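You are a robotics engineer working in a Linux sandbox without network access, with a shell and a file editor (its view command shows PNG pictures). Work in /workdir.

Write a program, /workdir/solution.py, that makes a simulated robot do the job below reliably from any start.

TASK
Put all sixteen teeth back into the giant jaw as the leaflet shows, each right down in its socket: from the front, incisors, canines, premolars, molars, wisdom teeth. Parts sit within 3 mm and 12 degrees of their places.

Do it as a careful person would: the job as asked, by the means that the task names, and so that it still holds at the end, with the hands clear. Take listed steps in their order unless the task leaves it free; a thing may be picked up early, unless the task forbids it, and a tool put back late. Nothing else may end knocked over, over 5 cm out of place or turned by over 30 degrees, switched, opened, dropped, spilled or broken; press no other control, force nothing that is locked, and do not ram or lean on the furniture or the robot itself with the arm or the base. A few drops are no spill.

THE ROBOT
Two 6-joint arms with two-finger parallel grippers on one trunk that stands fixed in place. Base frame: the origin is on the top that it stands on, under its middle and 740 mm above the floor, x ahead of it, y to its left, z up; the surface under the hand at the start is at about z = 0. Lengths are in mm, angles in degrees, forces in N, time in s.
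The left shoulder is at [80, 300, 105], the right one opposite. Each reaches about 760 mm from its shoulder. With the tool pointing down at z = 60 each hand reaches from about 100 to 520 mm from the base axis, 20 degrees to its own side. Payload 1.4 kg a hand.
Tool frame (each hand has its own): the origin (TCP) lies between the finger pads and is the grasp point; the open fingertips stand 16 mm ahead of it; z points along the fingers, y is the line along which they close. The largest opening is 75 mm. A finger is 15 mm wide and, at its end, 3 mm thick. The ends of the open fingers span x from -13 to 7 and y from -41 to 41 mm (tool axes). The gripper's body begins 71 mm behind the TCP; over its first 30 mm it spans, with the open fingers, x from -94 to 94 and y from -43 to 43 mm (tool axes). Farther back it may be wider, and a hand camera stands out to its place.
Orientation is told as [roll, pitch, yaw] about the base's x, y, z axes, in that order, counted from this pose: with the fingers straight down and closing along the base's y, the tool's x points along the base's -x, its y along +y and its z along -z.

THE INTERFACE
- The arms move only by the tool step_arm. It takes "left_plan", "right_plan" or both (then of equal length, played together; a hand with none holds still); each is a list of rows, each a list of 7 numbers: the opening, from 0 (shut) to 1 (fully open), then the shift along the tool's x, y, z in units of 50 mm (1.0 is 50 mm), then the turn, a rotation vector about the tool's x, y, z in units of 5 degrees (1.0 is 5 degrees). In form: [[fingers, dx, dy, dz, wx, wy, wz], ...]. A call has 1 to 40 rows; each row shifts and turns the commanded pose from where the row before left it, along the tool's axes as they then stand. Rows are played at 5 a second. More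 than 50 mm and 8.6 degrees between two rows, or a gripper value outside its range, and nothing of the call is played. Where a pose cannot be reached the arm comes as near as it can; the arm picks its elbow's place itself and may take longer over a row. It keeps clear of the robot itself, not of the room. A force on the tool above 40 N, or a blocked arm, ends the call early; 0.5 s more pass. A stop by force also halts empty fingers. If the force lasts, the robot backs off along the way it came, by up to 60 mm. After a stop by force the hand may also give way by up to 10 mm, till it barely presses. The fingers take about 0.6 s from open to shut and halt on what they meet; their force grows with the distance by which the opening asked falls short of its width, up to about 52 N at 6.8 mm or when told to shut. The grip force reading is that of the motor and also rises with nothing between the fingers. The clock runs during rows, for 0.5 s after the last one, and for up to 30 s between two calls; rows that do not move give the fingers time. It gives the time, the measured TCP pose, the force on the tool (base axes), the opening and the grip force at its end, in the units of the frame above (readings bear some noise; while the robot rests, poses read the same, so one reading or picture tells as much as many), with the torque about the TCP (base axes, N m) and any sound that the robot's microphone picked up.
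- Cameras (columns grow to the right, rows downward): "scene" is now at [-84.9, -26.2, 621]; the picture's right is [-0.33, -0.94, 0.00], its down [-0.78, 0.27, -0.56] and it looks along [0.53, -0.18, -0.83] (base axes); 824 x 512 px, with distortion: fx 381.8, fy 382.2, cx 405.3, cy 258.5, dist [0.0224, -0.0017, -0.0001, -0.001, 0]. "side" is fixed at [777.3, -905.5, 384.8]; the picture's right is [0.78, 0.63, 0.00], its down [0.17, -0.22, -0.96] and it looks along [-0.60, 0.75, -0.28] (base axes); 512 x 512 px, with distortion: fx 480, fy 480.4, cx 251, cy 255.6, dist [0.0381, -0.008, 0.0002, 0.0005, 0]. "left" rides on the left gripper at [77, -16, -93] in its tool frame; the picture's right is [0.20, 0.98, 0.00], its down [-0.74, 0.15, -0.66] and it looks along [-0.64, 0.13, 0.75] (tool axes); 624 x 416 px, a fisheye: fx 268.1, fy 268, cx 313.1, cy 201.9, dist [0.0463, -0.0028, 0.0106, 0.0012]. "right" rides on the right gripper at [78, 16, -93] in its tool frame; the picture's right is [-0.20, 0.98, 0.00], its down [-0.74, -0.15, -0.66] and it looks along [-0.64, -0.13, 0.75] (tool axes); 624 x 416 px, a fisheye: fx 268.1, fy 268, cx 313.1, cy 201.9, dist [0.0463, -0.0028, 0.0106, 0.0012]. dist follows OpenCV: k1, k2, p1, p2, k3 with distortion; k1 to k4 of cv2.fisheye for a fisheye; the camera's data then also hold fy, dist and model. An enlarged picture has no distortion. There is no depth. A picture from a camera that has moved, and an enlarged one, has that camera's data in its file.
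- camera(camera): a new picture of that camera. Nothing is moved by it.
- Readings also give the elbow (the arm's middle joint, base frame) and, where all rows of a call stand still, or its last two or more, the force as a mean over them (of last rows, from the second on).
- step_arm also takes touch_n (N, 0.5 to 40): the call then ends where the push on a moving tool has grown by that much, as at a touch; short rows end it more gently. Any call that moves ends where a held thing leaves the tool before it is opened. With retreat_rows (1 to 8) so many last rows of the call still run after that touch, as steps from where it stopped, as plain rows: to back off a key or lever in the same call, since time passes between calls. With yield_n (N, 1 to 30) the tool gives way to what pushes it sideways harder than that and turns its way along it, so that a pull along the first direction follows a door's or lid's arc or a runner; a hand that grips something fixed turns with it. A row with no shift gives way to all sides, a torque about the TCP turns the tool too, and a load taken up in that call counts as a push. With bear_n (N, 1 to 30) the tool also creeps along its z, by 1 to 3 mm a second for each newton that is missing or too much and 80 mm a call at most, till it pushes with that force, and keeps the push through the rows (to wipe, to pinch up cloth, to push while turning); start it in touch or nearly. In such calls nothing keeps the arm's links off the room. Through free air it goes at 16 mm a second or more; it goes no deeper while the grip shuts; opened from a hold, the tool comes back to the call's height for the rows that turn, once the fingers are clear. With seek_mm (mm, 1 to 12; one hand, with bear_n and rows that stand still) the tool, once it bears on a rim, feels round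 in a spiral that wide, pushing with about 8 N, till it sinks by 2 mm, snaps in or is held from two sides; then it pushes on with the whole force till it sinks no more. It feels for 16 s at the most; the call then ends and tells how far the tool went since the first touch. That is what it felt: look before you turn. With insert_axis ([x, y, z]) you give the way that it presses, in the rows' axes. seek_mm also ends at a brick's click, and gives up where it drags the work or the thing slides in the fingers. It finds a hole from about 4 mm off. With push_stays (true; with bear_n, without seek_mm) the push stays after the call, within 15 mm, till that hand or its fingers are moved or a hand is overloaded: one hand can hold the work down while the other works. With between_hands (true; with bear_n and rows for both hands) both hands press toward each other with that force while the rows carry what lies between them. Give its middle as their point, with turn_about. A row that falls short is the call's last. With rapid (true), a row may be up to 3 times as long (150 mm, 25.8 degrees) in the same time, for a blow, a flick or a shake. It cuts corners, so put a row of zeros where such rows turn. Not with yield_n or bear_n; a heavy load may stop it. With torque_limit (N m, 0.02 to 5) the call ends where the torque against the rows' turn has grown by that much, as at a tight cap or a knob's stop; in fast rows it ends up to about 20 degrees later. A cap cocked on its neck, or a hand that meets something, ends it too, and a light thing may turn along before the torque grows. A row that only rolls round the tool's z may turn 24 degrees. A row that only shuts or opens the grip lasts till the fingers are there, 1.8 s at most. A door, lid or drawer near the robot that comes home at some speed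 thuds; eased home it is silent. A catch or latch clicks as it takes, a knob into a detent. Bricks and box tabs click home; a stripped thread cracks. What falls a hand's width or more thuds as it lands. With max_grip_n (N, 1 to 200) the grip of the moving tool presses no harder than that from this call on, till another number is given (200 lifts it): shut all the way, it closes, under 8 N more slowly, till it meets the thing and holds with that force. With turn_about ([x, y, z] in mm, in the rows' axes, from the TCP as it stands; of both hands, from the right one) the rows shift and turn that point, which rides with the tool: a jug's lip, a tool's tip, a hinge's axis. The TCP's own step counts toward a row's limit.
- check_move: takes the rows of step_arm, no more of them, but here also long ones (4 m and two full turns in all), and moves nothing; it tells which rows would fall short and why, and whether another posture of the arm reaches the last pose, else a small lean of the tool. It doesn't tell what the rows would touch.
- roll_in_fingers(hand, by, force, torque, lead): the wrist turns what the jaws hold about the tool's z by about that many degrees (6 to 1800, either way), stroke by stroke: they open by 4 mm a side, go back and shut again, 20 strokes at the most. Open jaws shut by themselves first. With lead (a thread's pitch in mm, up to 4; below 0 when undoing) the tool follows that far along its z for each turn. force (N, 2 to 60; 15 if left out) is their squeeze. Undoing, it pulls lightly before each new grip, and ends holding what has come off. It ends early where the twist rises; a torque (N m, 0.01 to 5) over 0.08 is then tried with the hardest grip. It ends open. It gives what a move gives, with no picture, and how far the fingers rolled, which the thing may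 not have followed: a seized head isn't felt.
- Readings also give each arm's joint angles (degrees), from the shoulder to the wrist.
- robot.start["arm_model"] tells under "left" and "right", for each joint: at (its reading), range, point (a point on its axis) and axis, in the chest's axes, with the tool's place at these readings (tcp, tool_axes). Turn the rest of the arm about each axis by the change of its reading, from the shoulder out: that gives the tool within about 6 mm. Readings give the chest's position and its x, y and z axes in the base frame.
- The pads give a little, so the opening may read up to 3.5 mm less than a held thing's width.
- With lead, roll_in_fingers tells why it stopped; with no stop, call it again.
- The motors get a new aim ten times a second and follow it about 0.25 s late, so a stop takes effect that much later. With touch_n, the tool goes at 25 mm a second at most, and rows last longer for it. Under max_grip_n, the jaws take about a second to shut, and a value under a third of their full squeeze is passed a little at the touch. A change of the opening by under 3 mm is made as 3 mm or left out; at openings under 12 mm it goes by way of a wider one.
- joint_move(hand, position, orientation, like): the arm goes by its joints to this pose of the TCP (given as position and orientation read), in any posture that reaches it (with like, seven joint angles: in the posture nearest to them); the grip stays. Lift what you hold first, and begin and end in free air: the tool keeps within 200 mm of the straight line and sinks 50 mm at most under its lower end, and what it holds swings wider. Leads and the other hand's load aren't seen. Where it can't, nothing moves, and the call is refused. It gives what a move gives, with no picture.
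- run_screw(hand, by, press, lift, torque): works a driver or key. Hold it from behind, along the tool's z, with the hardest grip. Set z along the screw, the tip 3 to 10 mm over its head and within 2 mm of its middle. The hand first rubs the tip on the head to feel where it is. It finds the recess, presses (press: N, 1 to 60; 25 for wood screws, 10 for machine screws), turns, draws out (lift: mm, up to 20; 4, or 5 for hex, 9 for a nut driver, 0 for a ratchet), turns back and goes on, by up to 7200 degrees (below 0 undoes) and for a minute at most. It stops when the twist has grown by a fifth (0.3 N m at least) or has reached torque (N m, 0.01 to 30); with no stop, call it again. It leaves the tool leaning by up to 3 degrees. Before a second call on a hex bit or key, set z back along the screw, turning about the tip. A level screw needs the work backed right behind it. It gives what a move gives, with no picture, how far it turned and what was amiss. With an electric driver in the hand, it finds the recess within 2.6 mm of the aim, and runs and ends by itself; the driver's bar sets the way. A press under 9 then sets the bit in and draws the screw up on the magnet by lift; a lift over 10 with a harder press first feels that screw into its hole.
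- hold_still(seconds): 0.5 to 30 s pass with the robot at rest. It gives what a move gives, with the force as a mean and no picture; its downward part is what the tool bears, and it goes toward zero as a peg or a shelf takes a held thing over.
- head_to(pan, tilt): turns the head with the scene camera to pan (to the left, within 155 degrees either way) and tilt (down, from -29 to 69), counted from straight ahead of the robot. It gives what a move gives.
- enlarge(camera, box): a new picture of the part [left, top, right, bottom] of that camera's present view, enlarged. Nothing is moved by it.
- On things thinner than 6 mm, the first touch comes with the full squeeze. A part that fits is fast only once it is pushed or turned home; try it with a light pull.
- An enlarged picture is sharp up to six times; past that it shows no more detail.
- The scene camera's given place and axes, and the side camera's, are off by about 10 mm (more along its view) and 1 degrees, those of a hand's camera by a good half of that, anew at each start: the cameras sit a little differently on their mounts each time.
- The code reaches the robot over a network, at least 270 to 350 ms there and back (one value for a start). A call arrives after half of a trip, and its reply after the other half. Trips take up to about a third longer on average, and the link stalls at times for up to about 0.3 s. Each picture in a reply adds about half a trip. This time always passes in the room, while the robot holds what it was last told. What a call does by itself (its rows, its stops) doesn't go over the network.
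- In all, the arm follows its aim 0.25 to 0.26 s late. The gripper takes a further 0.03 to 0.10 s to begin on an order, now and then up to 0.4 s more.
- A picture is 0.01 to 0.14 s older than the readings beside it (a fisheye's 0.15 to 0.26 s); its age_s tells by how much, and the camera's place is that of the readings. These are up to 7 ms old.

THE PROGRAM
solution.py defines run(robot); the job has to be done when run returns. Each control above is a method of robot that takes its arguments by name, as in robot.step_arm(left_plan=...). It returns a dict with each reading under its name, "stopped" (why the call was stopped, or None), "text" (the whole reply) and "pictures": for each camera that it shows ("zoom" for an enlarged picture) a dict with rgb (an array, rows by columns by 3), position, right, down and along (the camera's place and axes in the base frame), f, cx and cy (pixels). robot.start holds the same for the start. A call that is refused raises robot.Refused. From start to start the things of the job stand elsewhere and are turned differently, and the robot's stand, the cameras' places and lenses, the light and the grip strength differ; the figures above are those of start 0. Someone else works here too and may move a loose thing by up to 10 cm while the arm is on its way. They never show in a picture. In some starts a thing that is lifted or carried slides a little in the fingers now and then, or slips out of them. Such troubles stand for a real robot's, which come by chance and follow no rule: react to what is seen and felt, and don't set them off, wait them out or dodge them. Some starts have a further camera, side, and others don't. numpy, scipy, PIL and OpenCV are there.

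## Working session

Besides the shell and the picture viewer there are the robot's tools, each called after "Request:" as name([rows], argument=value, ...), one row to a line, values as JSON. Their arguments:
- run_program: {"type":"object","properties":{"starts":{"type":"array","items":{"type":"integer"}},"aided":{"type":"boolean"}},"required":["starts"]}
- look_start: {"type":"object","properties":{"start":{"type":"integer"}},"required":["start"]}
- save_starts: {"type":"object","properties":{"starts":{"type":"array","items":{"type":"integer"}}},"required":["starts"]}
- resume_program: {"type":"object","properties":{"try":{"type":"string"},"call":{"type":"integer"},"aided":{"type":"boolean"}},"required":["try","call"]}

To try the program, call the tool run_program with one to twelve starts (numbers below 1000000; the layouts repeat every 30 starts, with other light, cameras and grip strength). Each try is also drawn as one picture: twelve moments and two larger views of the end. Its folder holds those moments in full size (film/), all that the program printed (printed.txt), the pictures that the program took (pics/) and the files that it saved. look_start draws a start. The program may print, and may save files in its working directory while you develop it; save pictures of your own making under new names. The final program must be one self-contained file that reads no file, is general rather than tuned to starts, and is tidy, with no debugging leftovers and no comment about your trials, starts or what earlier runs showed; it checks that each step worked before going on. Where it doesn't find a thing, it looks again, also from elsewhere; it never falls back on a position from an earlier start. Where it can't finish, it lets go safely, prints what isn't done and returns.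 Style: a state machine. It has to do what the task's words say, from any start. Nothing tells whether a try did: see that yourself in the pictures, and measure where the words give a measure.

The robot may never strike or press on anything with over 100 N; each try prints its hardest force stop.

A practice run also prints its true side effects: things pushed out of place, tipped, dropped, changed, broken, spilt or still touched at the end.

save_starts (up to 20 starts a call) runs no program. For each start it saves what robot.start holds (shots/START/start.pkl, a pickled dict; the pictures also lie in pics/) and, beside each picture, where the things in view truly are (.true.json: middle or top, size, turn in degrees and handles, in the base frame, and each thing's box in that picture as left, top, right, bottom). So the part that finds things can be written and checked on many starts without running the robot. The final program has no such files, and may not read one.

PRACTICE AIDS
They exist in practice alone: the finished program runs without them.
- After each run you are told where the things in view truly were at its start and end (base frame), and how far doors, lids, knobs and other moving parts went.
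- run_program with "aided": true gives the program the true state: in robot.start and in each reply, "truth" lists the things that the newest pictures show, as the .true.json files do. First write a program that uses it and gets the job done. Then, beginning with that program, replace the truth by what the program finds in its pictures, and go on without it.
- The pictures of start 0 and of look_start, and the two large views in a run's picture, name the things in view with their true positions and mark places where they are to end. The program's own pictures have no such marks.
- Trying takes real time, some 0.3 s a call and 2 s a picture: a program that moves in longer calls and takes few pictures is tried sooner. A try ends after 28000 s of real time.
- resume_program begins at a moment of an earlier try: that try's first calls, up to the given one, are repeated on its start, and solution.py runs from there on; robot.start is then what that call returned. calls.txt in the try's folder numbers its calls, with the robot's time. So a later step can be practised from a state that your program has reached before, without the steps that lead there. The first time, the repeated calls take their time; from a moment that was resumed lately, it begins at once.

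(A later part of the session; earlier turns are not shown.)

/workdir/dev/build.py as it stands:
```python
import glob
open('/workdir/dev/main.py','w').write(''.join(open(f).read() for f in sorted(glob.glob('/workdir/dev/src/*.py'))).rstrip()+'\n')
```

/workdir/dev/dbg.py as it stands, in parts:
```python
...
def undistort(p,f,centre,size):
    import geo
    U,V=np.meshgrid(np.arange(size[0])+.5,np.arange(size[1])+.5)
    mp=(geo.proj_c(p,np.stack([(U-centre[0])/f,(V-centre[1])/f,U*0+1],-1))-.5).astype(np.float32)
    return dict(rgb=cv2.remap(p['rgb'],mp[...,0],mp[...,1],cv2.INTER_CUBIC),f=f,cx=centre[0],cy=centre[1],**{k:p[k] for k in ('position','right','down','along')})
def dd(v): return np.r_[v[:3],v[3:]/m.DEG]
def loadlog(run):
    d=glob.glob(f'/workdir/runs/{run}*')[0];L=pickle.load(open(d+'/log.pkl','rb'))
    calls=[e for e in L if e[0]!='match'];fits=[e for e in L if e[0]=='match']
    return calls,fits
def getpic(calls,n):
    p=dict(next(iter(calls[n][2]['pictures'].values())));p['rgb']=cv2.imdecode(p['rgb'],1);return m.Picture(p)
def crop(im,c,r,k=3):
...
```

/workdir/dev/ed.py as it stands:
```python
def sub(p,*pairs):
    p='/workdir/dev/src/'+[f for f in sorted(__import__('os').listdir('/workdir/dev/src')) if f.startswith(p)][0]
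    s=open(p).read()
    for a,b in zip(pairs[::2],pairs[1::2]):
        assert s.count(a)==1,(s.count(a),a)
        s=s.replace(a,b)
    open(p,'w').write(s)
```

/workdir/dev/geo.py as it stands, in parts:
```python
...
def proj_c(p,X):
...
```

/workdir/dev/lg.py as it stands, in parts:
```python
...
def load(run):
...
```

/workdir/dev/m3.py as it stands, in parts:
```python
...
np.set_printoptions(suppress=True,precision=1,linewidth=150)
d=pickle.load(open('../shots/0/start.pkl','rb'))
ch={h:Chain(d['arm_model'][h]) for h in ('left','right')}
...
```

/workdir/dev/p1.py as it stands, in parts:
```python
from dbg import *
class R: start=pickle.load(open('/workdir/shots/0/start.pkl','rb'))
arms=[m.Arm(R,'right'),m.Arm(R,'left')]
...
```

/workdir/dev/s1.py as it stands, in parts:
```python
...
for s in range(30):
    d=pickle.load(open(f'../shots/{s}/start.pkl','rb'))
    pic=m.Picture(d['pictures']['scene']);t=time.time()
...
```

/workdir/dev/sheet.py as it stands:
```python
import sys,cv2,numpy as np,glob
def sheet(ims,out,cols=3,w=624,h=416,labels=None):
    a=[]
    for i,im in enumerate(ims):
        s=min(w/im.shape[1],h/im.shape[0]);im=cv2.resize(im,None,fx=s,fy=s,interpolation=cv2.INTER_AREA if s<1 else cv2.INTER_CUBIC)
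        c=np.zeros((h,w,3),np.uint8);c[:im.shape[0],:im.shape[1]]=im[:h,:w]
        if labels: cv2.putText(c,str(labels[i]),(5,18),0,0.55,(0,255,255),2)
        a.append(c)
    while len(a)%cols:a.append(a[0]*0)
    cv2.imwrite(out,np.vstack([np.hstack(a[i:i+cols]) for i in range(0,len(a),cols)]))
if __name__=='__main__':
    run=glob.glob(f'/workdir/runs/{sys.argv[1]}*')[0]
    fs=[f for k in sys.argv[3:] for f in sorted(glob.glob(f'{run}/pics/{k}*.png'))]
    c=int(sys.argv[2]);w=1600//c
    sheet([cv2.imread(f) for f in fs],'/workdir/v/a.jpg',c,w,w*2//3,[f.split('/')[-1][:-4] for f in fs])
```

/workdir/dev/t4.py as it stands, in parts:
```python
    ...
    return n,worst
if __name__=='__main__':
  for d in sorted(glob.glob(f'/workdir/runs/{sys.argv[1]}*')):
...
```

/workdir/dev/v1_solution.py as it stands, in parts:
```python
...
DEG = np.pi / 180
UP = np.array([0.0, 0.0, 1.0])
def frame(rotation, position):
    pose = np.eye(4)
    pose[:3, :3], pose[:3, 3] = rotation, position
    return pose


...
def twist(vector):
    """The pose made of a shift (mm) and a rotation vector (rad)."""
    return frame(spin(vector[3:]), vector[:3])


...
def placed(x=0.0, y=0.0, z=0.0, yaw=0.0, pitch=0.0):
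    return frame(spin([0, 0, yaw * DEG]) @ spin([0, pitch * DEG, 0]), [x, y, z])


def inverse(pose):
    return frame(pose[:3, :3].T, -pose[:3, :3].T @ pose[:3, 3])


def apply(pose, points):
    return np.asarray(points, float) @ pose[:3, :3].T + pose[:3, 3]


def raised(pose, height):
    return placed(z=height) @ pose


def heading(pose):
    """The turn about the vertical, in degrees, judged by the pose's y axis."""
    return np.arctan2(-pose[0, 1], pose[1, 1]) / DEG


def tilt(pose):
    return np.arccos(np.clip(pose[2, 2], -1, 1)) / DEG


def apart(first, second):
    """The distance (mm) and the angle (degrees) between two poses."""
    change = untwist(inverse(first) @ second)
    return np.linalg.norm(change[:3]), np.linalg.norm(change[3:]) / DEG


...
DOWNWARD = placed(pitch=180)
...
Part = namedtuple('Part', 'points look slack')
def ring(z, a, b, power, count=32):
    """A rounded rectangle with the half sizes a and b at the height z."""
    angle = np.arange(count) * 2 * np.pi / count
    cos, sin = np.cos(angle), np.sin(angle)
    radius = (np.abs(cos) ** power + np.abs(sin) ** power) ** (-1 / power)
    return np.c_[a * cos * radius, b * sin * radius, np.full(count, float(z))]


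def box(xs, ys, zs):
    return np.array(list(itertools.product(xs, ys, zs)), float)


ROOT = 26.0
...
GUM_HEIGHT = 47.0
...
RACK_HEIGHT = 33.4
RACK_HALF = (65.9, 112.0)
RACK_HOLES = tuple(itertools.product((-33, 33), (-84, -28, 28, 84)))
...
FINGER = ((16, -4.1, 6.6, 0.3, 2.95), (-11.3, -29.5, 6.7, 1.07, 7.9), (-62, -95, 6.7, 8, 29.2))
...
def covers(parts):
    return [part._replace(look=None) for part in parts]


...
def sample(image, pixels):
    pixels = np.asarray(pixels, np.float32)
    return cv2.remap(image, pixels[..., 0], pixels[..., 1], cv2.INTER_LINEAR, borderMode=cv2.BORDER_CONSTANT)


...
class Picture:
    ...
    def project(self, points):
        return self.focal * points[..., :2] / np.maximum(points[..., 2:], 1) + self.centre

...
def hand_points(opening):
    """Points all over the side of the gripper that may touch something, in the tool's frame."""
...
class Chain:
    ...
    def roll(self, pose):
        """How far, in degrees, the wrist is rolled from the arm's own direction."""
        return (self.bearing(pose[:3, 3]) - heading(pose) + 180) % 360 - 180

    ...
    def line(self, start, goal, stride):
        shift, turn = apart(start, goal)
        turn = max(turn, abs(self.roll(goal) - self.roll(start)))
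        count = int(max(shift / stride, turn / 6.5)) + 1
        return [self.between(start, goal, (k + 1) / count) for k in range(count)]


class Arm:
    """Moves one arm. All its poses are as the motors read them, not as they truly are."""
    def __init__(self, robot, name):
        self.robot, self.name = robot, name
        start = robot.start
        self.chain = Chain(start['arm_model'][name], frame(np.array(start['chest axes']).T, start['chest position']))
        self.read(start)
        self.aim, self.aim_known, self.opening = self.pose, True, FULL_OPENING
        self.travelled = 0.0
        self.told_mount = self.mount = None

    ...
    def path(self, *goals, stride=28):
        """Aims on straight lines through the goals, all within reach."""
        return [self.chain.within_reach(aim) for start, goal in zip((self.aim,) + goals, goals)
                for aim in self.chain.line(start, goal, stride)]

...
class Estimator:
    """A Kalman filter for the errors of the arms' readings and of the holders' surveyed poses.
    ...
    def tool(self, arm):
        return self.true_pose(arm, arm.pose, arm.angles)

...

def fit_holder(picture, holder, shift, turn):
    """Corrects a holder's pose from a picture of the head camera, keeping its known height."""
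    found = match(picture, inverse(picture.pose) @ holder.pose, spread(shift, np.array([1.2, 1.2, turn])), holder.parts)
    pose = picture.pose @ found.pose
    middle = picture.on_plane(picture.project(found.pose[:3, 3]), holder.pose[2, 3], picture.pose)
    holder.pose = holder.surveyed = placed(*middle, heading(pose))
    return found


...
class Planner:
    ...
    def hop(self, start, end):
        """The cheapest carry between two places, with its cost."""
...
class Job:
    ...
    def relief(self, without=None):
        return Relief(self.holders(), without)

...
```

View /workdir/v/a.jpg

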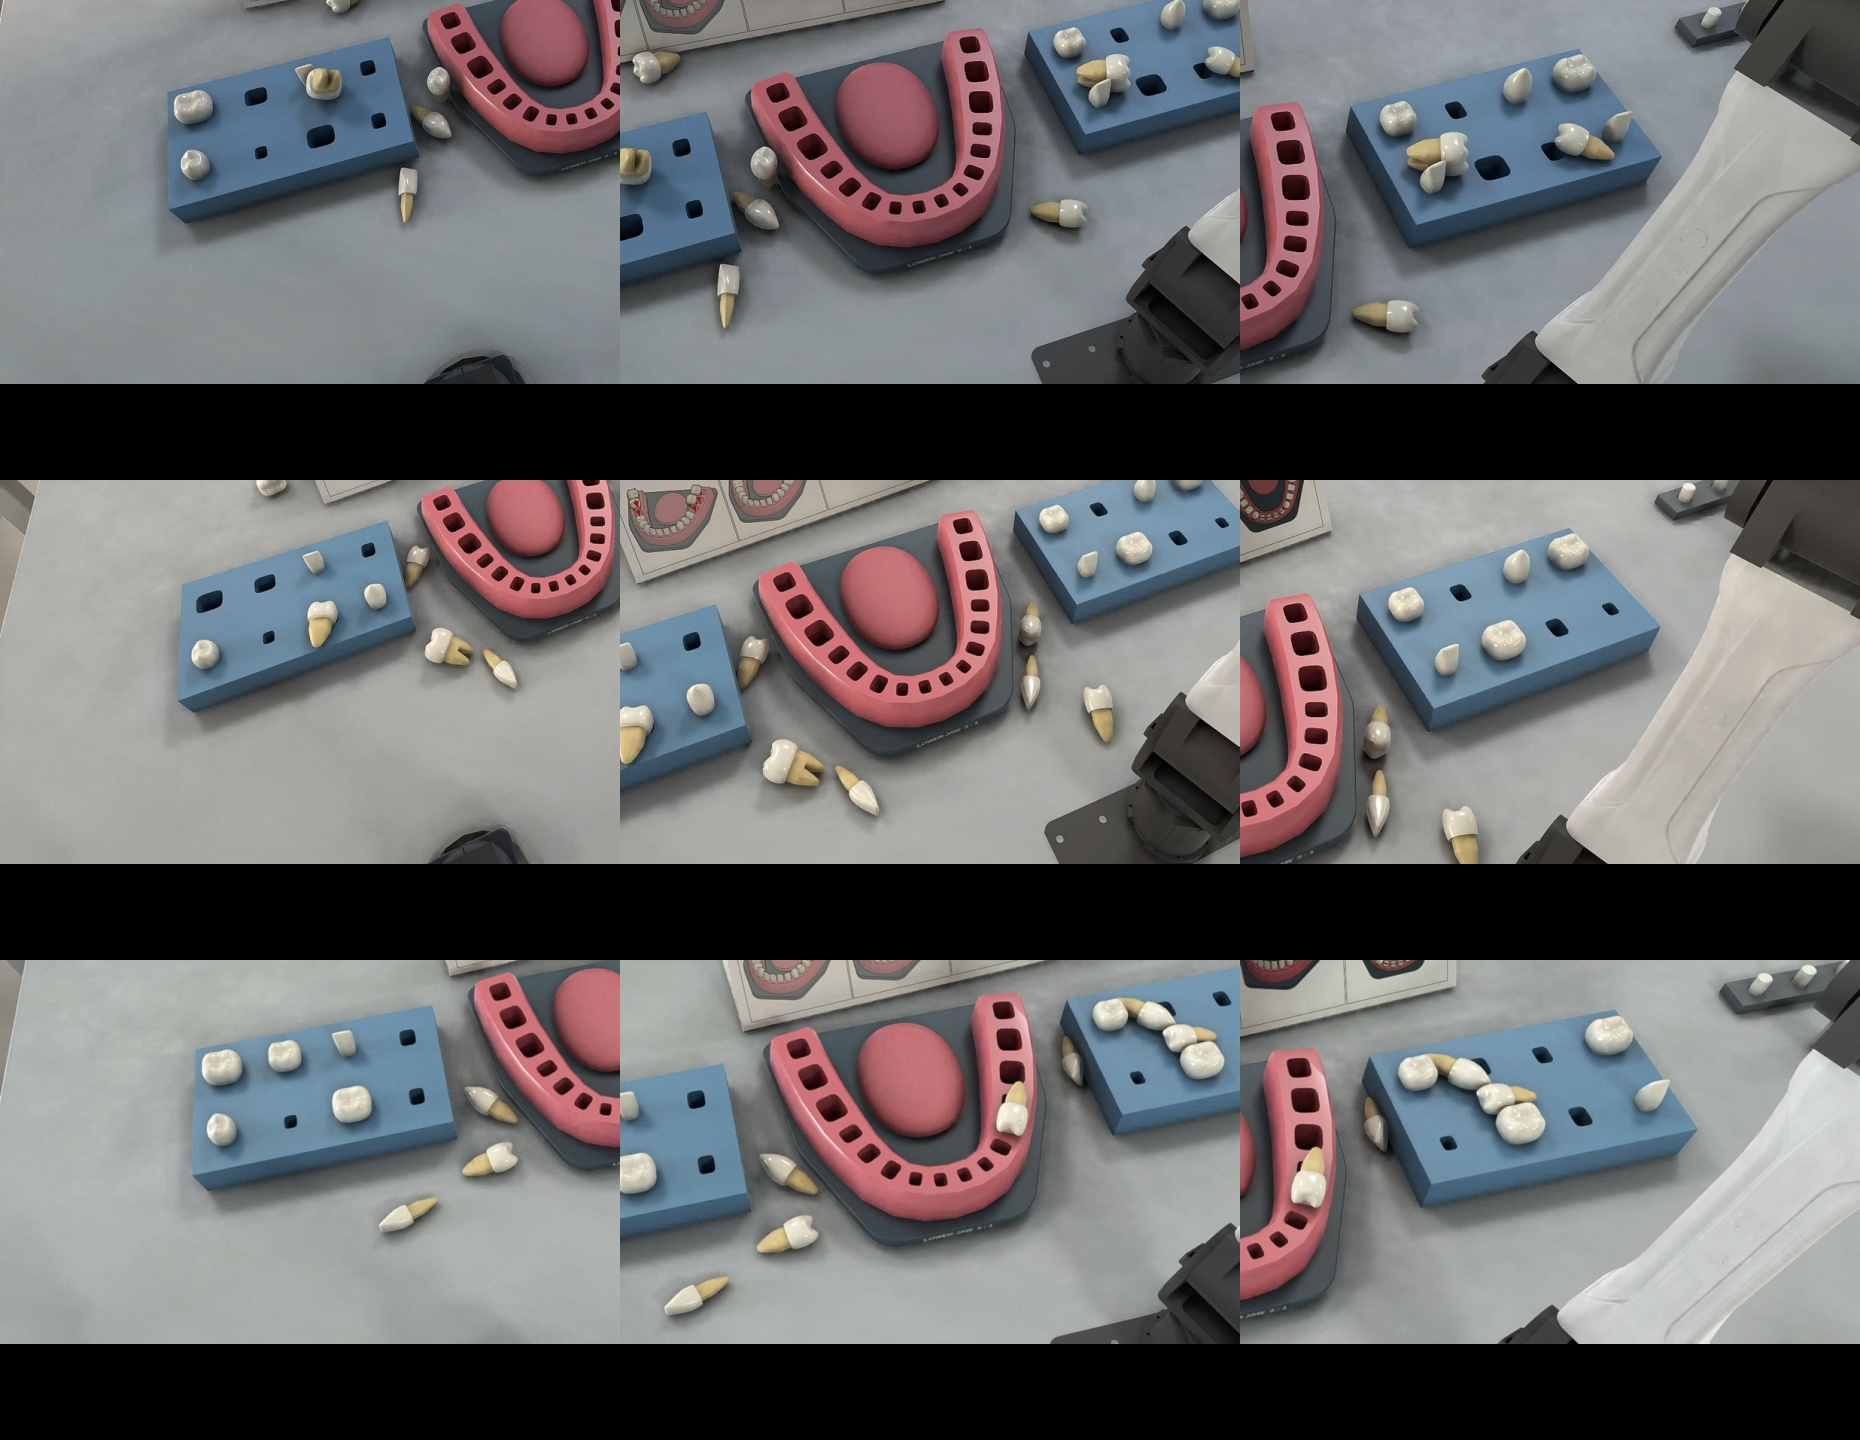

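View /workdir/v/b.jpg

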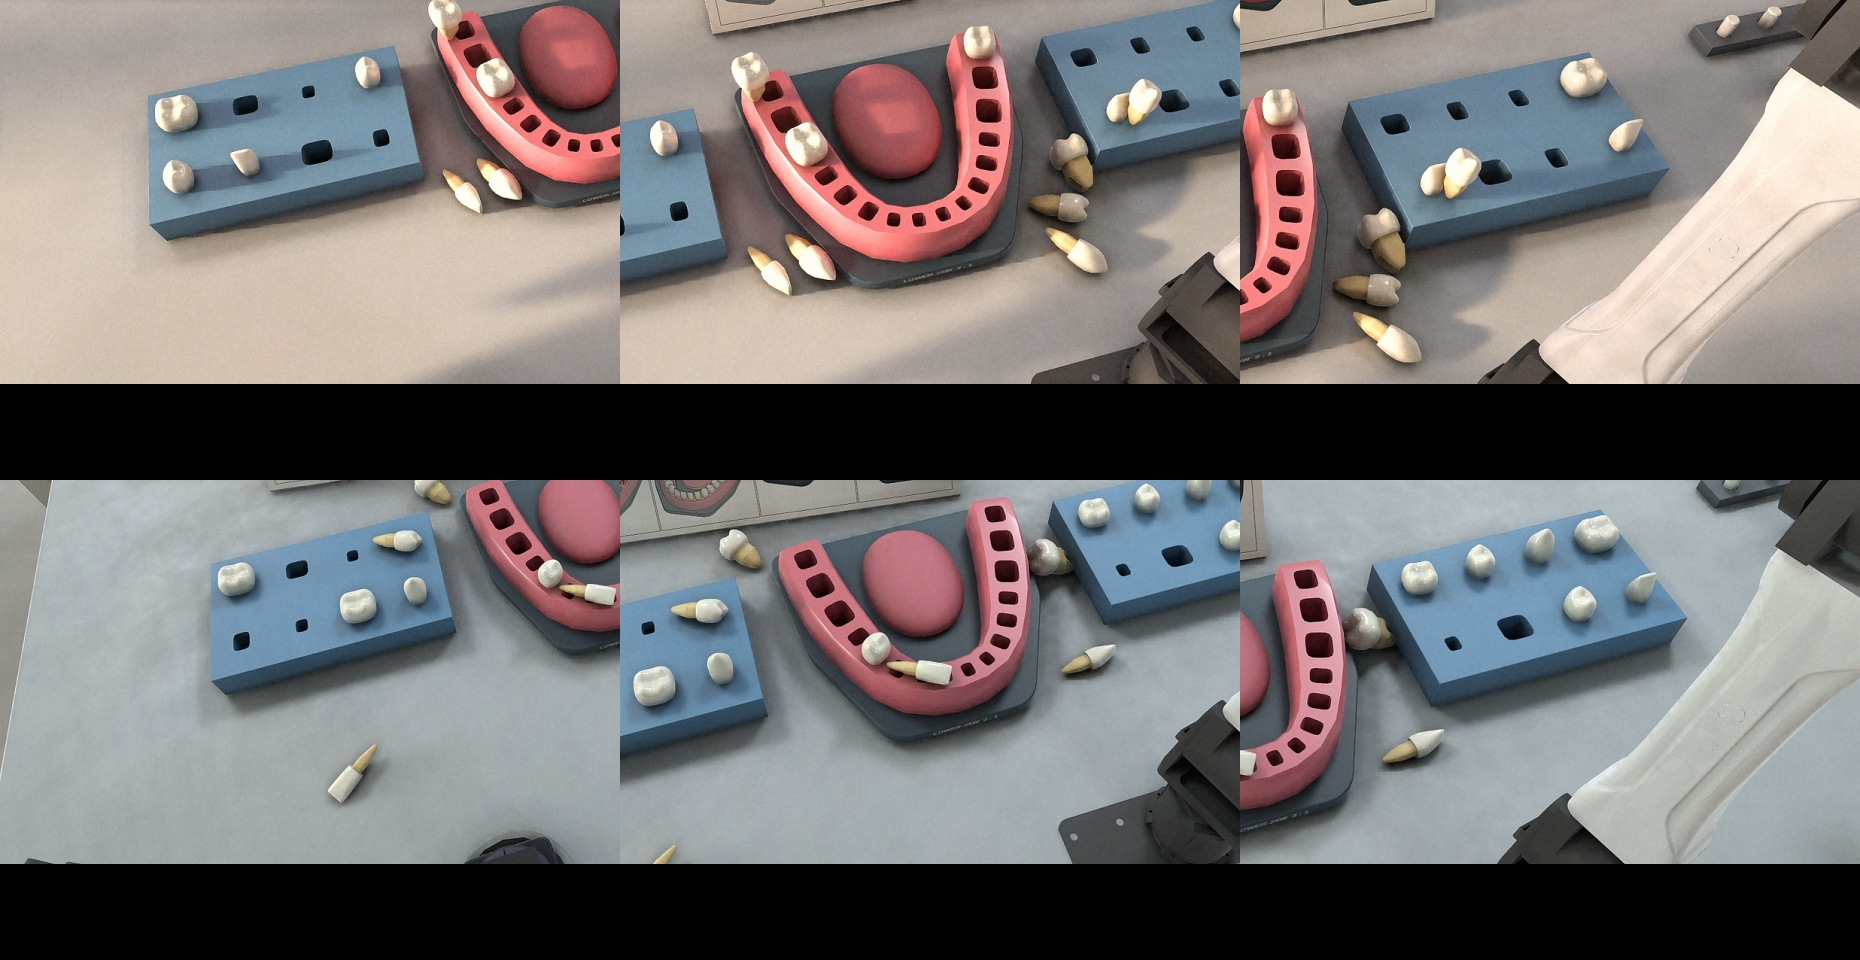

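```bash
cd /workdir/dev; cat > d2.py <<'E'
from dbg import *
C,F=loadlog('015_start0')
ims=[]
# orthographic re-projections at several heights, jaw frame
sel=[(k['n'],r['pose']) for _,k,r in F if k['who']=='fit_holder'][:1]
loc=[(k['n'],r['pose']) for _,k,r in F if k['who']=='locate']
def ortho(n,view,z,R=135,s=2.3):
    pic=getpic(C,n);g=np.arange(-R,R,1/s);Y,X=np.meshgrid(-g,-g)
    im=m.sample(pic.rgb,pic.project(m.apply(view,np.dstack([X,Y,X*0+z]))))
    im=(255*(im[...,::-1]/255)**.6).astype(np.uint8).copy()
    for v in range(-120,121,20):
        p=int((R-v)*s);cv2.line(im,(p,0),(p,im.shape[0]),(0,255,255) if v==0 else (200,200,0),1) if v%40==0 else 0
        cv2.line(im,(0,p),(im.shape[0],p),(0,255,255) if v==0 else (200,200,0),1) if v%40==0 else 0
    cv2.putText(im,f'{n} z{z}',(5,20),0,.7,(0,255,255),2);return im
n,v=sel[0]
sheet([ortho(n,v,z) for z in (0,-20,-39)],'/workdir/v/a.jpg',3,621,621)
import shutil,os
p=[s for s in range(30) if os.path.exists(f'../shots/{s}/start.pkl') and 'side' in pickle.load(open(f'../shots/{s}/start.pkl','rb'))['pictures']]
print(p);S=pickle.load(open('../shots/0/start.pkl','rb'));print(S['arm_model']['right']['range'])
im=S['pictures']['side']['rgb'][...,::-1];cv2.imwrite('/workdir/v/b.jpg',cv2.resize(im,None,fx=2,fy=2,interpolation=cv2.INTER_CUBIC))
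E
python d2.py
```

```text
[0, 1, 2, 3, 4, 5, 6, 7, 8, 9, 10, 11, 12, 13, 14, 15, 16, 17, 18, 19, 20, 21, 22, 23, 24, 25, 26, 27, 28, 29]
[[-148.0, 173.0], [-88.0, 118.0], [0.0, 0.0], [2.0, 175.0], [-88.0, 88.0], [2.0, 178.0], [-118.0, 118.0]]
```

View /workdir/v/a.jpg

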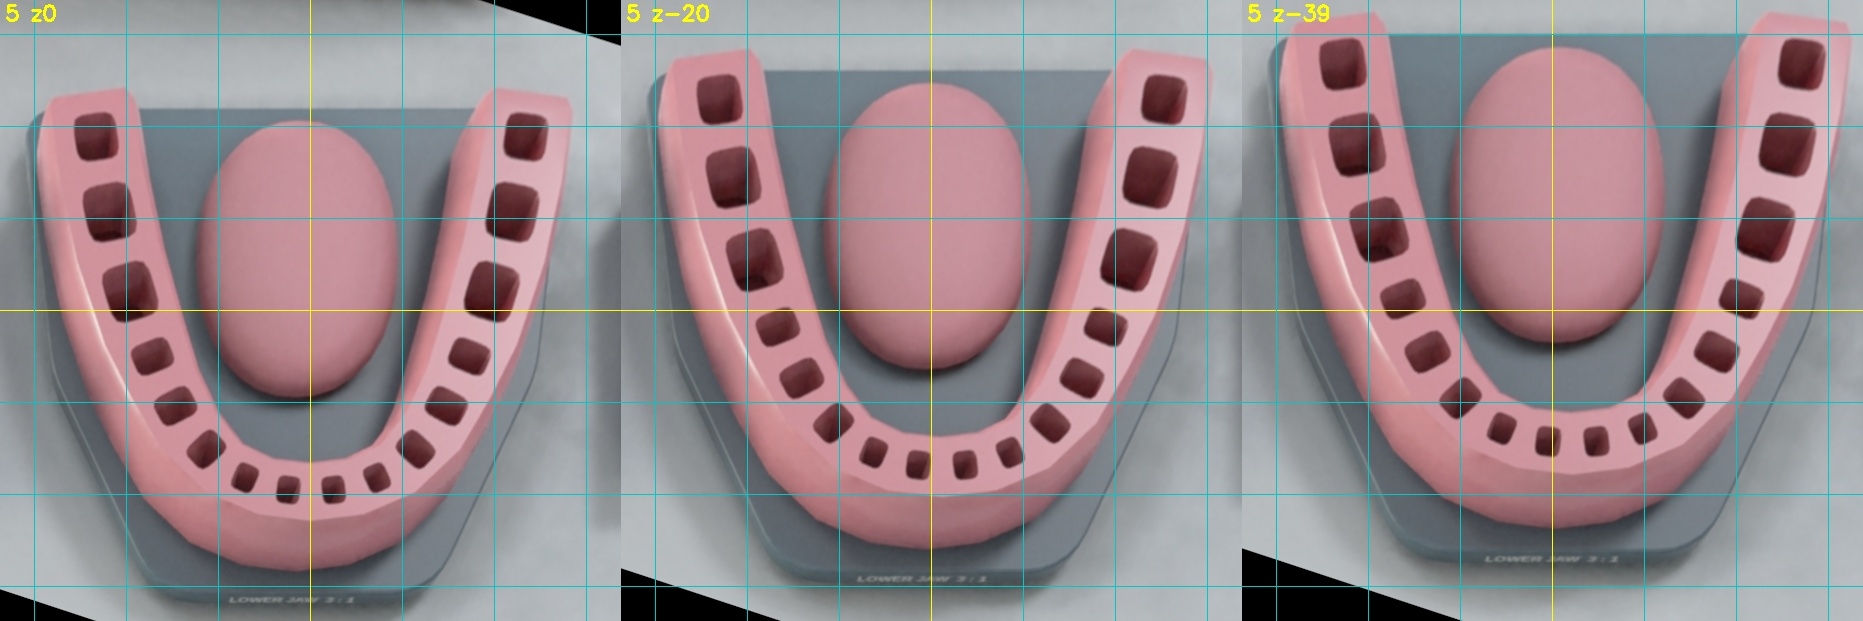

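View /workdir/v/b.jpg

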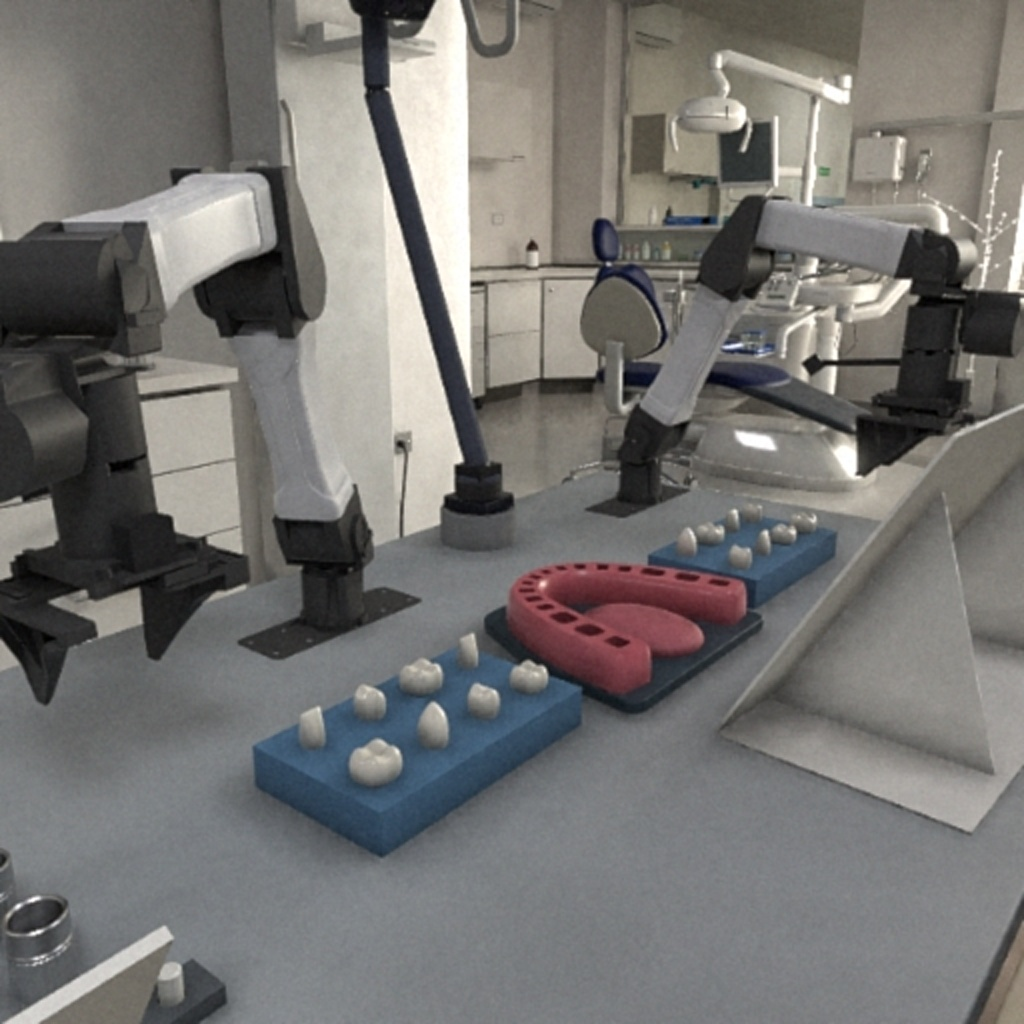

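```bash
cd /workdir/dev; cat > d3.py <<'E'
from dbg import *
import geo
S=pickle.load(open('../shots/0/start.pkl','rb'))
class R: start=S
a=m.Arm(R,'left');ims=[]
def proj(p,P):
    Rm=np.array([p['right'],p['down'],p['along']],float);return geo.proj_c(p,(P-np.array(p['position']))@Rm.T)
for cam,box in(('side',(370,90,512,260)),('scene',(0,60,190,290))):
    p=S['pictures'][cam];k=5 if cam=='side' else 4
    im=cv2.resize((255*(p['rgb'][box[1]:box[3],box[0]:box[2],::-1]/255)**.6).astype(np.uint8),None,fx=k,fy=k,interpolation=cv2.INTER_CUBIC)
    pts=[(0,0,0),(77,-16,-93),(100,0,-125),(150,0,-125),(200,0,-125),(0,0,-125),(0,0,-200),(94,0,-71),(-94,0,-71),(0,39,16),(0,-39,16)]
    for q in pts:
        u=(proj(p,m.apply(a.pose,[q]))[0]-box[:2])*k;cv2.circle(im,tuple(u.astype(int)),4,(0,0,255),-1);cv2.putText(im,str(q),tuple((u+[4,-4]).astype(int)),0,.4,(0,255,255),1)
    ims.append(im)
sheet(ims,'/workdir/v/a.jpg',2,760,920)
E
python d3.py; ls ../runs/014_start20/film
```

```text
00_0s.png
01_39s.png
02_80s.png
03_122s.png
04_175s.png
05_248s.png
06_346s.png
07_476s.png
08_661s.png
09_778s.png
10_910s.png
11_1051s.png
```

View /workdir/v/a.jpg

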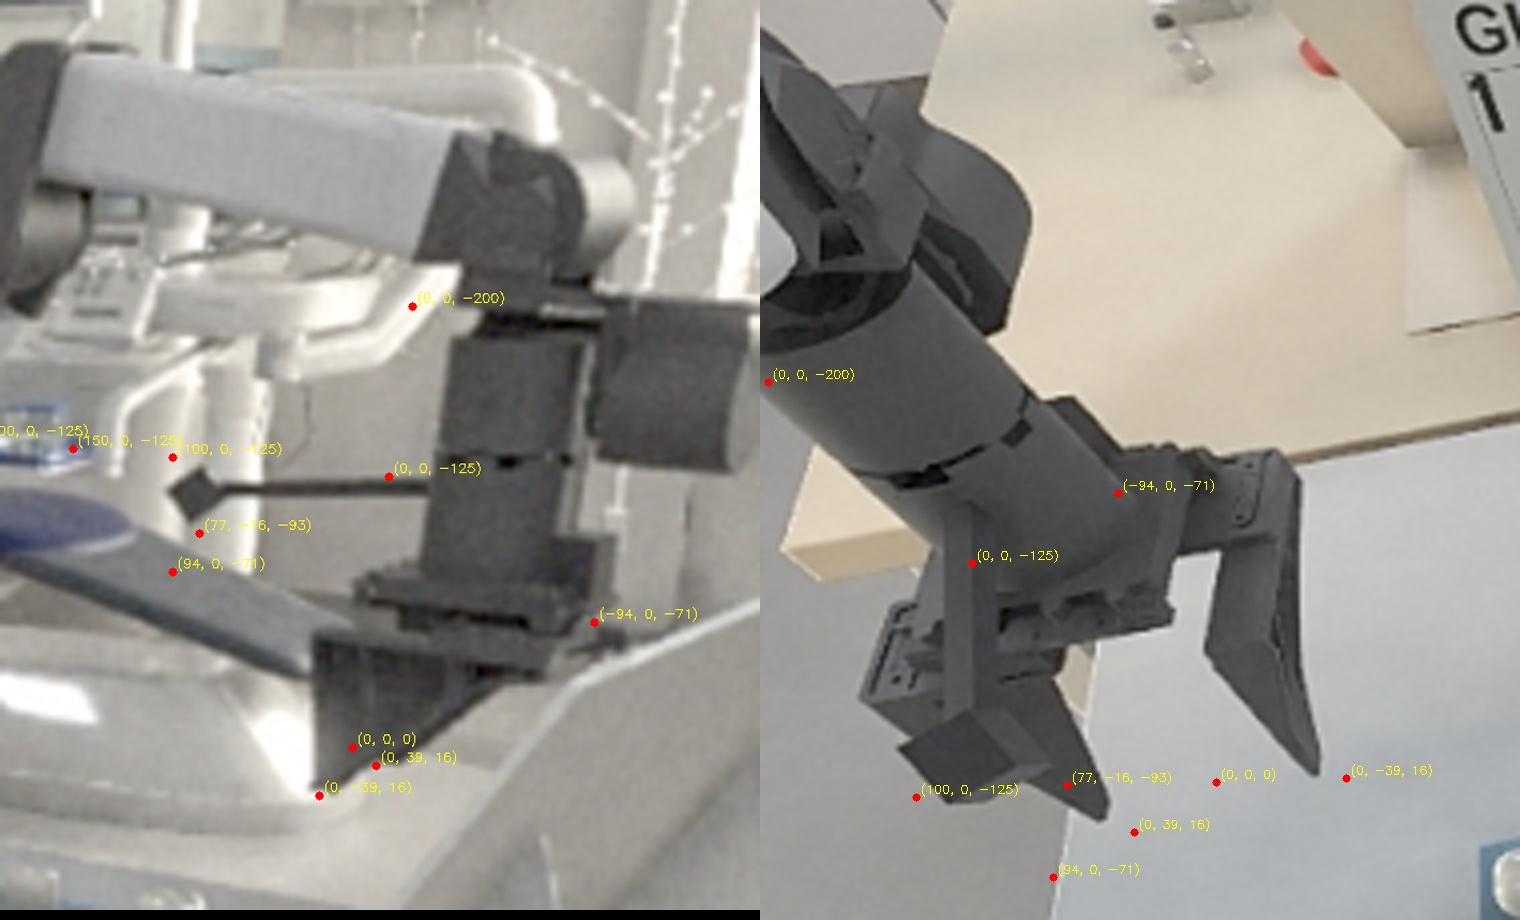

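```bash
cd /workdir/dev; cat > e2.py <<'E'
from ed import sub
sub('a','from scipy.optimize import linear_sum_assignment\n','','from collections import namedtuple','from collections import Counter, namedtuple')
sub('b','''GUM_HEIGHT = 47.0
''','''GUM_HEIGHT = 47.0
PLATE = np.array([(x, side * y, -35) for x, y in ((-106, 55), (-10, 116), (118, 123)) for side in (-1, 1)], float)
TONGUE = ring(-17, 63, 46, 2.3) + [42, 0, 0]
''','''def moved(pose, parts):''','''def hand_points(opening):
    """Points all over the side of the gripper that may touch something, in the tool's frame."""
    points = [box(np.linspace(-94, 16, 14), np.linspace(-43, 43, 12), (-71, -101))]
    points += [box([x], np.linspace(-32, 32, 9), [z]) for x, z in CAMERA_HOUSING]
    for z in np.r_[16:-12:-3, -14:-70:-6]:
        thickness = np.interp(-z, [-section[0] for section in FINGER], [section[4] for section in FINGER])
        back = finger_back(z)
        across = opening / 2 + np.linspace(0, thickness, 3)
        points.append(box(np.linspace(back, 7, int((7 - back) / 4) + 2), np.r_[across, -across], [z]))
    return np.vstack(points)


def between_fingers(grip, points):
    """Those points of a thing that fingers at this pose would close on."""
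    x, _, z = apply(inverse(grip), points).T
    return points[(z < FINGER[0][0]) & (x < 7) & (x > finger_back(z))]


def grip_width(kind, grip):
    across = between_fingers(grip, kind.points) @ grip[:3, 1]
    return np.ptp(across) if len(across) else 0.0


def moved(pose, parts):''','''FULL_OPENING = 75.0

''','''CAMERA_HOUSING = ((66, -98), (77, -90), (88, -84), (96, -93), (104, -102))
FULL_OPENING = 75.0


def finger_back(z):
    """Where, in x, the slanting edge of a finger is."""
    return np.maximum(-5 - 1.15 * (FINGER[0][0] - z), -94)

''')
E
python e2.py
cat > src/d_things.py <<'E'
# ------------------------------------------------------------------------------------------ things


def in_base(thing):
    return thing.holder.pose @ thing.pose


class Tooth:
    """A tooth, with its pose counted from a holder. It is in a site, or loose on or near the holder."""

    def __init__(self, kind):
        self.kind = kind
        self.holder = self.pose = self.site = None

    def lift(self):
        if self.site:
            self.site.tooth = self.site = None
        elif self.holder and self in self.holder.loose:
            self.holder.loose.remove(self)

    def put(self, site, pose):
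        self.lift()
        self.holder, self.pose, self.site, site.tooth = site.holder, pose, site, self

    def leave_loose(self, holder, pose):
        self.lift()
        self.holder, self.pose = holder, pose
        holder.loose.append(self)

    def standing(self):
        return self.site is not None and tilt(self.pose) < 8

    def seated(self):
        return self.site is not None and self.site.done()

    def parts(self, view):
        parts = [Part(self.kind.root, 'root', 0.15), Part(self.kind.crown, 'shaded crown', 0.15)]
        return parts if inverse(view)[2, 3] > 0 else parts[::-1]

    def slabs(self):
        rings = self.kind.rings
        pieces = [np.vstack(pair) for pair in zip(rings, rings[1:])] + ([] if self.site else [self.kind.root])
        return [apply(self.pose, piece) for piece in pieces]


class Site:
    """A socket of the jaw or a hole of a rack."""

    def __init__(self, holder, pose, kind):
        self.holder, self.pose, self.kind = holder, pose, kind
        self.tooth = None

    def suits(self, kind):
        """Whether a tooth of this kind stands upright here."""
        play = np.subtract(self.kind.hole, kind.hole)
        return play.min() >= 0 and play.max() < 2.4

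    def done(self):
        """Whether this is a socket with the right tooth right down in it."""
        if not isinstance(self.holder, Jaw) or not self.tooth or self.tooth.kind is not self.kind:
            return False
        shift, turn = apart(self.pose, self.tooth.pose)
        return shift < 2.2 and turn < 9

    def seats(self, kind, grip):
        """The poses at which a tooth so gripped may be let go, each with a cost.

        A tooth that is held from the side may go in aslant, since it rights itself as it slides down.
        """
        if tilt(grip) > 148:
            return [(0.0, self.pose)]
        middle, towards_hand = placed(z=-ROOT / 2), np.cross(UP, grip[:3, 2])
        return [(slant / 12, self.pose @ placed(yaw=flip) @ middle
                 @ twist(np.r_[0, 0, 0, towards_hand / np.linalg.norm(towards_hand) * slant * DEG]) @ inverse(middle))
                for slant in (0, 9, 18) for flip in (0, 180)]


class Bed:
    """A place on the bare table for a tooth to lie in, so that it can be gripped anew."""

    LYING = 82

    def __init__(self, holder, spot, yaw):
        self.holder, self.spot = holder, placed(*spot, yaw)
        self.pose = self.spot @ placed(z=11, pitch=self.LYING)

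    def seats(self, kind, grip):
        """The tooth lies as flat as the hand's lean allows."""
        lean, turn = 180 - tilt(grip), np.arctan2(grip[1, 2], grip[0, 2]) / DEG
        pose = self.spot @ placed(pitch=np.clip(self.LYING, lean - 30, lean + 30)) @ placed(yaw=-turn)
        return [(0.0, raised(pose, self.spot[2, 3] - apply(pose, kind.points)[:, 2].min()))]


class Holder:
    """The jaw or a rack. Its estimated pose is kept up to date by the Estimator."""

    HEIGHT = TOP = PLAY = 0.0

    def __init__(self, pose):
        self.pose = self.surveyed = pose
        self.sites, self.loose = [], []

    def teeth(self):
        return [site.tooth for site in self.sites if site.tooth] + self.loose

    def free_sites(self):
        return [site for site in self.sites if site.kind and not site.tooth]

    def body(self):
        return []

    def parts(self, view, without=None):
        """All that a camera should see of it, from back to front."""
        eye = inverse(view)[:3, 3]
        parts = self.body() + [Part(apply(site.pose, ring(self.TOP, *np.add(site.kind.hole, self.PLAY), 4.2)), 'hole', 0.15)
                               for site in self.free_sites()]
        for tooth in sorted(self.teeth(), key=lambda tooth: -np.linalg.norm((tooth.pose[:3, 3] - eye)[:2])):
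            sure = tooth.site and tooth is not without
            parts += moved(tooth.pose, [Part(tooth.kind.crown, 'crown', 0.3)] if sure else covers(tooth.parts(view @ tooth.pose)))
        return parts


class Jaw(Holder):
    HEIGHT = GUM_HEIGHT

    def __init__(self, pose):
        super().__init__(pose)
        self.sites = [Site(self, placed(x, side * y, 0, -90 - side * turn), kind)
                      for kind, x, y, turn in ARCH for side in (-1, 1)]

    def gum(self):
        return [apply(site.pose, box(*((-half, half) for half in site.kind.size / 2 + 8), [0])) for site in self.sites]

    def slabs(self):
        """The jaw, and behind it the space that is left to the leaflet, as a slope made of steps."""
        return [*self.gum(), PLATE, TONGUE,
                *(box((102 + 0.36 * z, 400), (-420, 520), [z + 9.5 - GUM_HEIGHT]) for z in range(0, 300, 8))]


class Rack(Holder):
    HEIGHT, TOP, PLAY = RACK_HEIGHT, -0.4, 0.47

    def __init__(self, pose):
        super().__init__(pose)
        self.sites = [Site(self, placed(x, y, 0, -90), None) for x, y in RACK_HOLES]

    def slabs(self):
        return [box(*((-half, half) for half in RACK_HALF), [0])]

    def body(self):
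        return [Part(box(*((-half, half) for half in RACK_HALF), (-RACK_HEIGHT - 0.5, self.TOP)), 'rack', 0.4)]


def nearest(holders, point):
    return min(holders, key=lambda holder: np.linalg.norm(holder.pose[:2, 3] - point[:2]))


class Relief:
    """How high things stand at each square millimetre round the holders, in each one's own frame."""

    HALF = 550

    def __init__(self, holders, without=None):
        self.maps = {}
        for holder in holders:
            slabs = [slab - 1.5 * UP for slab in holder.slabs()]
            slabs += [slab for tooth in holder.teeth() if tooth is not without for slab in tooth.slabs()]
            self.maps[holder] = np.full((2 * self.HALF + 1,) * 2, -np.inf, np.float32)
            for points in sorted(slabs, key=lambda points: points[:, 2].max()):
                hull = cv2.convexHull(np.round(points[:, :2] + self.HALF).astype(np.int32))
                cv2.fillConvexPoly(self.maps[holder], hull, float(points[:, 2].max()))

    def gaps(self, points):
        """The points' heights over what lies under them, the table included."""
        floor = nearest(self.maps, points[points[:, 2].argmin()])
        gaps = apply(inverse(floor.pose), points)[:, 2] + floor.HEIGHT
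        for holder, heights in self.maps.items():
            local = apply(inverse(holder.pose), points)
            cells = np.clip(np.round(local[:, :2]).astype(int) + self.HALF, 0, 2 * self.HALF)
            gaps = np.minimum(gaps, local[:, 2] - heights[cells[:, 1], cells[:, 0]])
        return gaps

    def gap(self, points):
        return self.gaps(points).min()


E
cat > src/g_plan.py <<'E'
# ---------------------------------------------------------------------------------------- planning

TIP_GAP = 2.0
SPARE_OPENING = 16.0
RELEASE_OPENING = 9.0
LONGEST_DROP = 8.0
NO_WAY = 30.0

# One carry: the arm, the tool's pose in the tooth's frame, the fingers' opening round the tooth,
# the site or bed that the tooth goes to, and its pose there.
Hop = namedtuple('Hop', 'arm grip opening site seat')


def standing_grips(kind):
    """Grips across the crown, with the fingertips just over its foot: cost, pose and opening."""
    for turn, lean in itertools.product((0, 180), (-10, -15, -5, 0, -20, -25)):
        grip = placed(yaw=turn, pitch=lean) @ DOWNWARD
        pad = apply(grip, [0, 0, 12])
        lowest = apply(grip, box(FINGER[0][1:3], [0], [FINGER[0][0]]))[:, 2].min()
        grip = placed(-pad[0], -pad[1], TIP_GAP - lowest) @ grip
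        yield 1 + ((lean + 10) / 16) ** 2, grip, grip_width(kind, grip) + SPARE_OPENING


def loose_grips(kind, pose):
    """Grips on the crown or the root of a tooth at any pose, closing about level: cost, pose and opening."""
    level = np.arctan2(pose[2, 1], pose[2, 0]) / DEG
    for turn in level + np.arange(0, 360, 15):
        ahead, across, along = (pose @ placed(yaw=turn))[2, :3]
        if abs(across) > 0.3:
            continue
        for pinch, lean in itertools.product((kind.waist, -9), (0, -15, 15, -30, 28, 35)):
            grip = placed(z=pinch, yaw=turn, pitch=np.arctan2(ahead, along) / DEG + lean) @ DOWNWARD @ placed(z=-10.5)
            if pinch > 0 or not len(between_fingers(grip, kind.crown)):
                width = grip_width(kind, grip)
                cost = 1 + abs(lean) / 70 + 4 * abs(across) + (0.1 * (width - kind.size.min()) if pinch > 0 else 1.5)
                yield cost, grip, width + SPARE_OPENING
                yield cost + 1.2, grip, width + SPARE_OPENING / 2.5


def resting_pose(place):
    """Where a tooth rests, in the base frame; a standing one counts as quite upright."""
    if isinstance(place, Tooth) and place.standing():
        return place.holder.pose @ placed(*place.pose[:2, 3], max(place.pose[2, 3], 0), heading(place.pose))
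    return in_base(place)


class Planner:
    """Finds the cheapest chain of carries from where a tooth is to its socket.

    The chain runs down three stages: a bed on the table, where a fallen tooth is laid handily; a
    hole of a rack, where it stands for another hand or grip; and the socket. Most teeth need only
    the last.
    """

    def __init__(self, estimator, arms, tooth, socket, shunned=()):
        self.estimator, self.arms, self.kind = estimator, arms, tooth.kind
        self.relief = Relief(estimator.holders, tooth)
        holes = [site for holder in estimator.holders if holder is not socket.holder
                 for site in holder.free_sites() if site.suits(tooth.kind)]
        holes.sort(key=lambda site: apart(in_base(site), in_base(socket))[0])
        self.stages = [[site for site in stage if site not in shunned] for stage in ([socket], holes, self.beds())]
        self.ends, self.onward = {}, {}

    def beds(self):
        for point in box((190, 150), (0, 70, -70, 140, -140), [0]):
            holder = nearest(self.estimator.holders, point)
            spot = np.r_[apply(inverse(holder.pose), point)[:2], -holder.HEIGHT]
            if self.relief.gap(apply(holder.pose, spot + box(range(-40, 41, 8), range(-40, 41, 8), [5]))) > 0:
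                yield from (Bed(holder, spot, yaw) for yaw in range(0, 360, 45))

    def strain(self, arm, tool, opening, drop=0.0):
        """How awkward a pose of the hand is: without end where it hits something or is out of reach."""
        if np.linalg.norm(tool[:2, 3] - arm.chain.points[0, :2]) > 600 or abs(arm.chain.roll(tool)) > 150 or tilt(tool) < 125:
            return np.inf
        hand = apply(tool, hand_points(opening))
        short = max(0.5 - self.relief.gap(hand), 0)
        if short > drop or min(np.linalg.norm((hand - other.chain.points[0])[:, :2], axis=1).min() for other in self.arms) < 70:
            return np.inf
        reading = self.estimator.reading(arm, tool)
        room = min(arm.chain.room(reading), arm.chain.room(raised(reading, ROOT + 8)))
        return 0.15 * max(10 - room, 0) + 0.15 * short if room > (3 if drop else 4) else np.inf

    def release_strain(self, arm, grip, site, seat):
        return self.strain(arm, site.holder.pose @ seat @ grip, grip_width(self.kind, grip) + RELEASE_OPENING, LONGEST_DROP)

    def remainder(self, site, stage):
        """The cost of the carries that follow one to this place."""
        if site not in self.onward:
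            self.onward[site] = self.route(site, stage)[0] + (stage == 1 and site.kind is not self.kind) if stage else 0.0
        return self.onward[site]

    def end(self, arm, grip, stages):
        """The best place in the first so many stages for a tooth so gripped: cost, place and pose."""
        key = arm, grip.round(1).tobytes(), stages
        if key not in self.ends:
            best = np.inf, None, None
            for stage, sites in enumerate(self.stages[:stages]):
                for site in sites:
                    for cost, seat in site.seats(self.kind, grip):
                        if cost + self.onward.get(site, 1.2 * stage) < best[0] - 0.1:
                            cost += self.release_strain(arm, grip, site, seat)
                            if cost + stage < best[0] and cost + self.remainder(site, stage) < best[0]:
                                best = cost + self.remainder(site, stage), site, seat
            self.ends[key] = best
        return self.ends[key]

    def route(self, place, stages):
        """The cost of the cheapest way from a place through the first so many stages, and its first hop."""
        pose, best = resting_pose(place), (NO_WAY, None)
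        standing = isinstance(place, Site) or isinstance(place, Tooth) and place.standing()
        grips = standing_grips(self.kind) if standing else loose_grips(self.kind, place.pose)
        for (cost, grip, opening), arm in itertools.product(sorted(grips, key=lambda grip: grip[0]), self.arms):
            cost += 0.1 * self.arms.index(arm)
            if cost + 2 * (stages > 2) < best[0] and (stages > 2 or self.end(arm, grip, stages)[0] + cost < best[0]):
                cost += self.strain(arm, pose @ grip, opening)
                more, site, seat = self.end(arm, grip, stages) if cost < best[0] else (np.inf, None, None)
                if cost + more < best[0]:
                    best = cost + more, Hop(arm, grip, opening, site, seat)
        return best

    def first_hop(self, tooth):
        best = self.route(tooth, 2)
        return best if best[1] or tooth.standing() else self.route(tooth, 3)


E
cat > p2.py <<'E'
from dbg import *
import time,sys
class R: start=pickle.load(open('/workdir/shots/0/start.pkl','rb'))
def world():
    arms=[m.Arm(R,'right'),m.Arm(R,'left')]
    jaw=m.Jaw(m.placed(300,-160,47));racks=[m.Rack(m.placed(320,112,33.4)),m.Rack(m.placed(320,-432,33.4))]
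    K={k.name[:3]:k for k in m.KINDS}
    for r,ks in zip(racks,(['can','mol','inc','pre','pre','inc','wis','mol'],['inc','pre','mol','inc','mol','can','pre','wis'])):
        for s,k in zip(r.sites,ks): s.kind=K[k];m.Tooth(K[k]).put(s,s.pose)
    return arms,jaw,racks,m.Estimator(arms,[jaw]+racks)
def step(arms,jaw,racks,est,socket):
    res=[]
    for t in [t for r in racks for t in r.teeth() if t.kind is socket.kind]:
        c,h=m.Planner(est,arms,t,socket).first_hop(t)
        side=m.apply(m.inverse(jaw.pose),m.in_base(t)[:3,3])[1]*socket.pose[1,3]
        res.append((c+(side<0)*1.5,t,h))
    return min(res,key=lambda r:r[0])
if __name__=='__main__':
  rng=np.random.default_rng(1)
  for trial in range(int(sys.argv[1])):
    W=arms,jaw,racks,est=world();out=[];t0=time.time()
    if trial:
        for a in arms: est.state[est.slots[a][:6]]=rng.normal(0,1.5*m.DEG,6)
        for h in [jaw]+racks: h.pose=h.pose@m.twist(np.r_[0,0,0,rng.normal(0,.7*m.DEG,2),0])
    for socket in jaw.sites:
        while not socket.tooth:
            c,t,h=step(*W,socket)
            if not h: out.append('FAIL');m.Tooth(socket.kind).put(socket,socket.pose);break
            out.append(f"{'*' if h.site is not socket else ''}{h.arm.name[0]}{180-m.tilt(h.grip):.0f}:{c:.1f}")
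            t.put(h.site,h.site.pose)
    print(' '.join(out),round(time.time()-t0))
E
python build.py; python p2.py 4
```

```text
r10:1.0 r15:1.1 r10:1.0 r15:1.2 r10:1.0 r10:1.0 r10:1.0 r10:1.0 r10:1.0 *l10:2.1 r10:1.0 r10:1.0 r10:1.0 r10:1.0 *l10:2.1 r10:1.0 r15:1.1 r25:1.9 9
r10:1.0 l15:1.2 r10:1.0 l15:1.2 r10:1.0 r10:1.0 r10:1.0 r10:1.0 r10:1.0 *l10:2.1 r10:1.0 r10:1.0 r10:1.0 r10:1.0 l15:2.1 r15:1.1 r25:1.9 9
r10:1.0 r15:1.3 r10:1.0 l15:1.3 r10:1.0 r10:1.0 r10:1.0 r10:1.0 r10:1.0 *l10:2.1 r10:1.0 r10:1.0 r10:1.0 r10:1.0 *l10:2.1 r10:1.0 r15:1.1 r25:1.9 9
r10:1.0 r15:1.1 r10:1.0 r15:1.1 r10:1.0 r10:1.0 r10:1.0 r10:1.0 r10:1.0 r25:1.9 r10:1.0 r10:1.0 r10:1.0 *l10:2.1 r10:1.0 r15:1.1 r25:1.9 8
```

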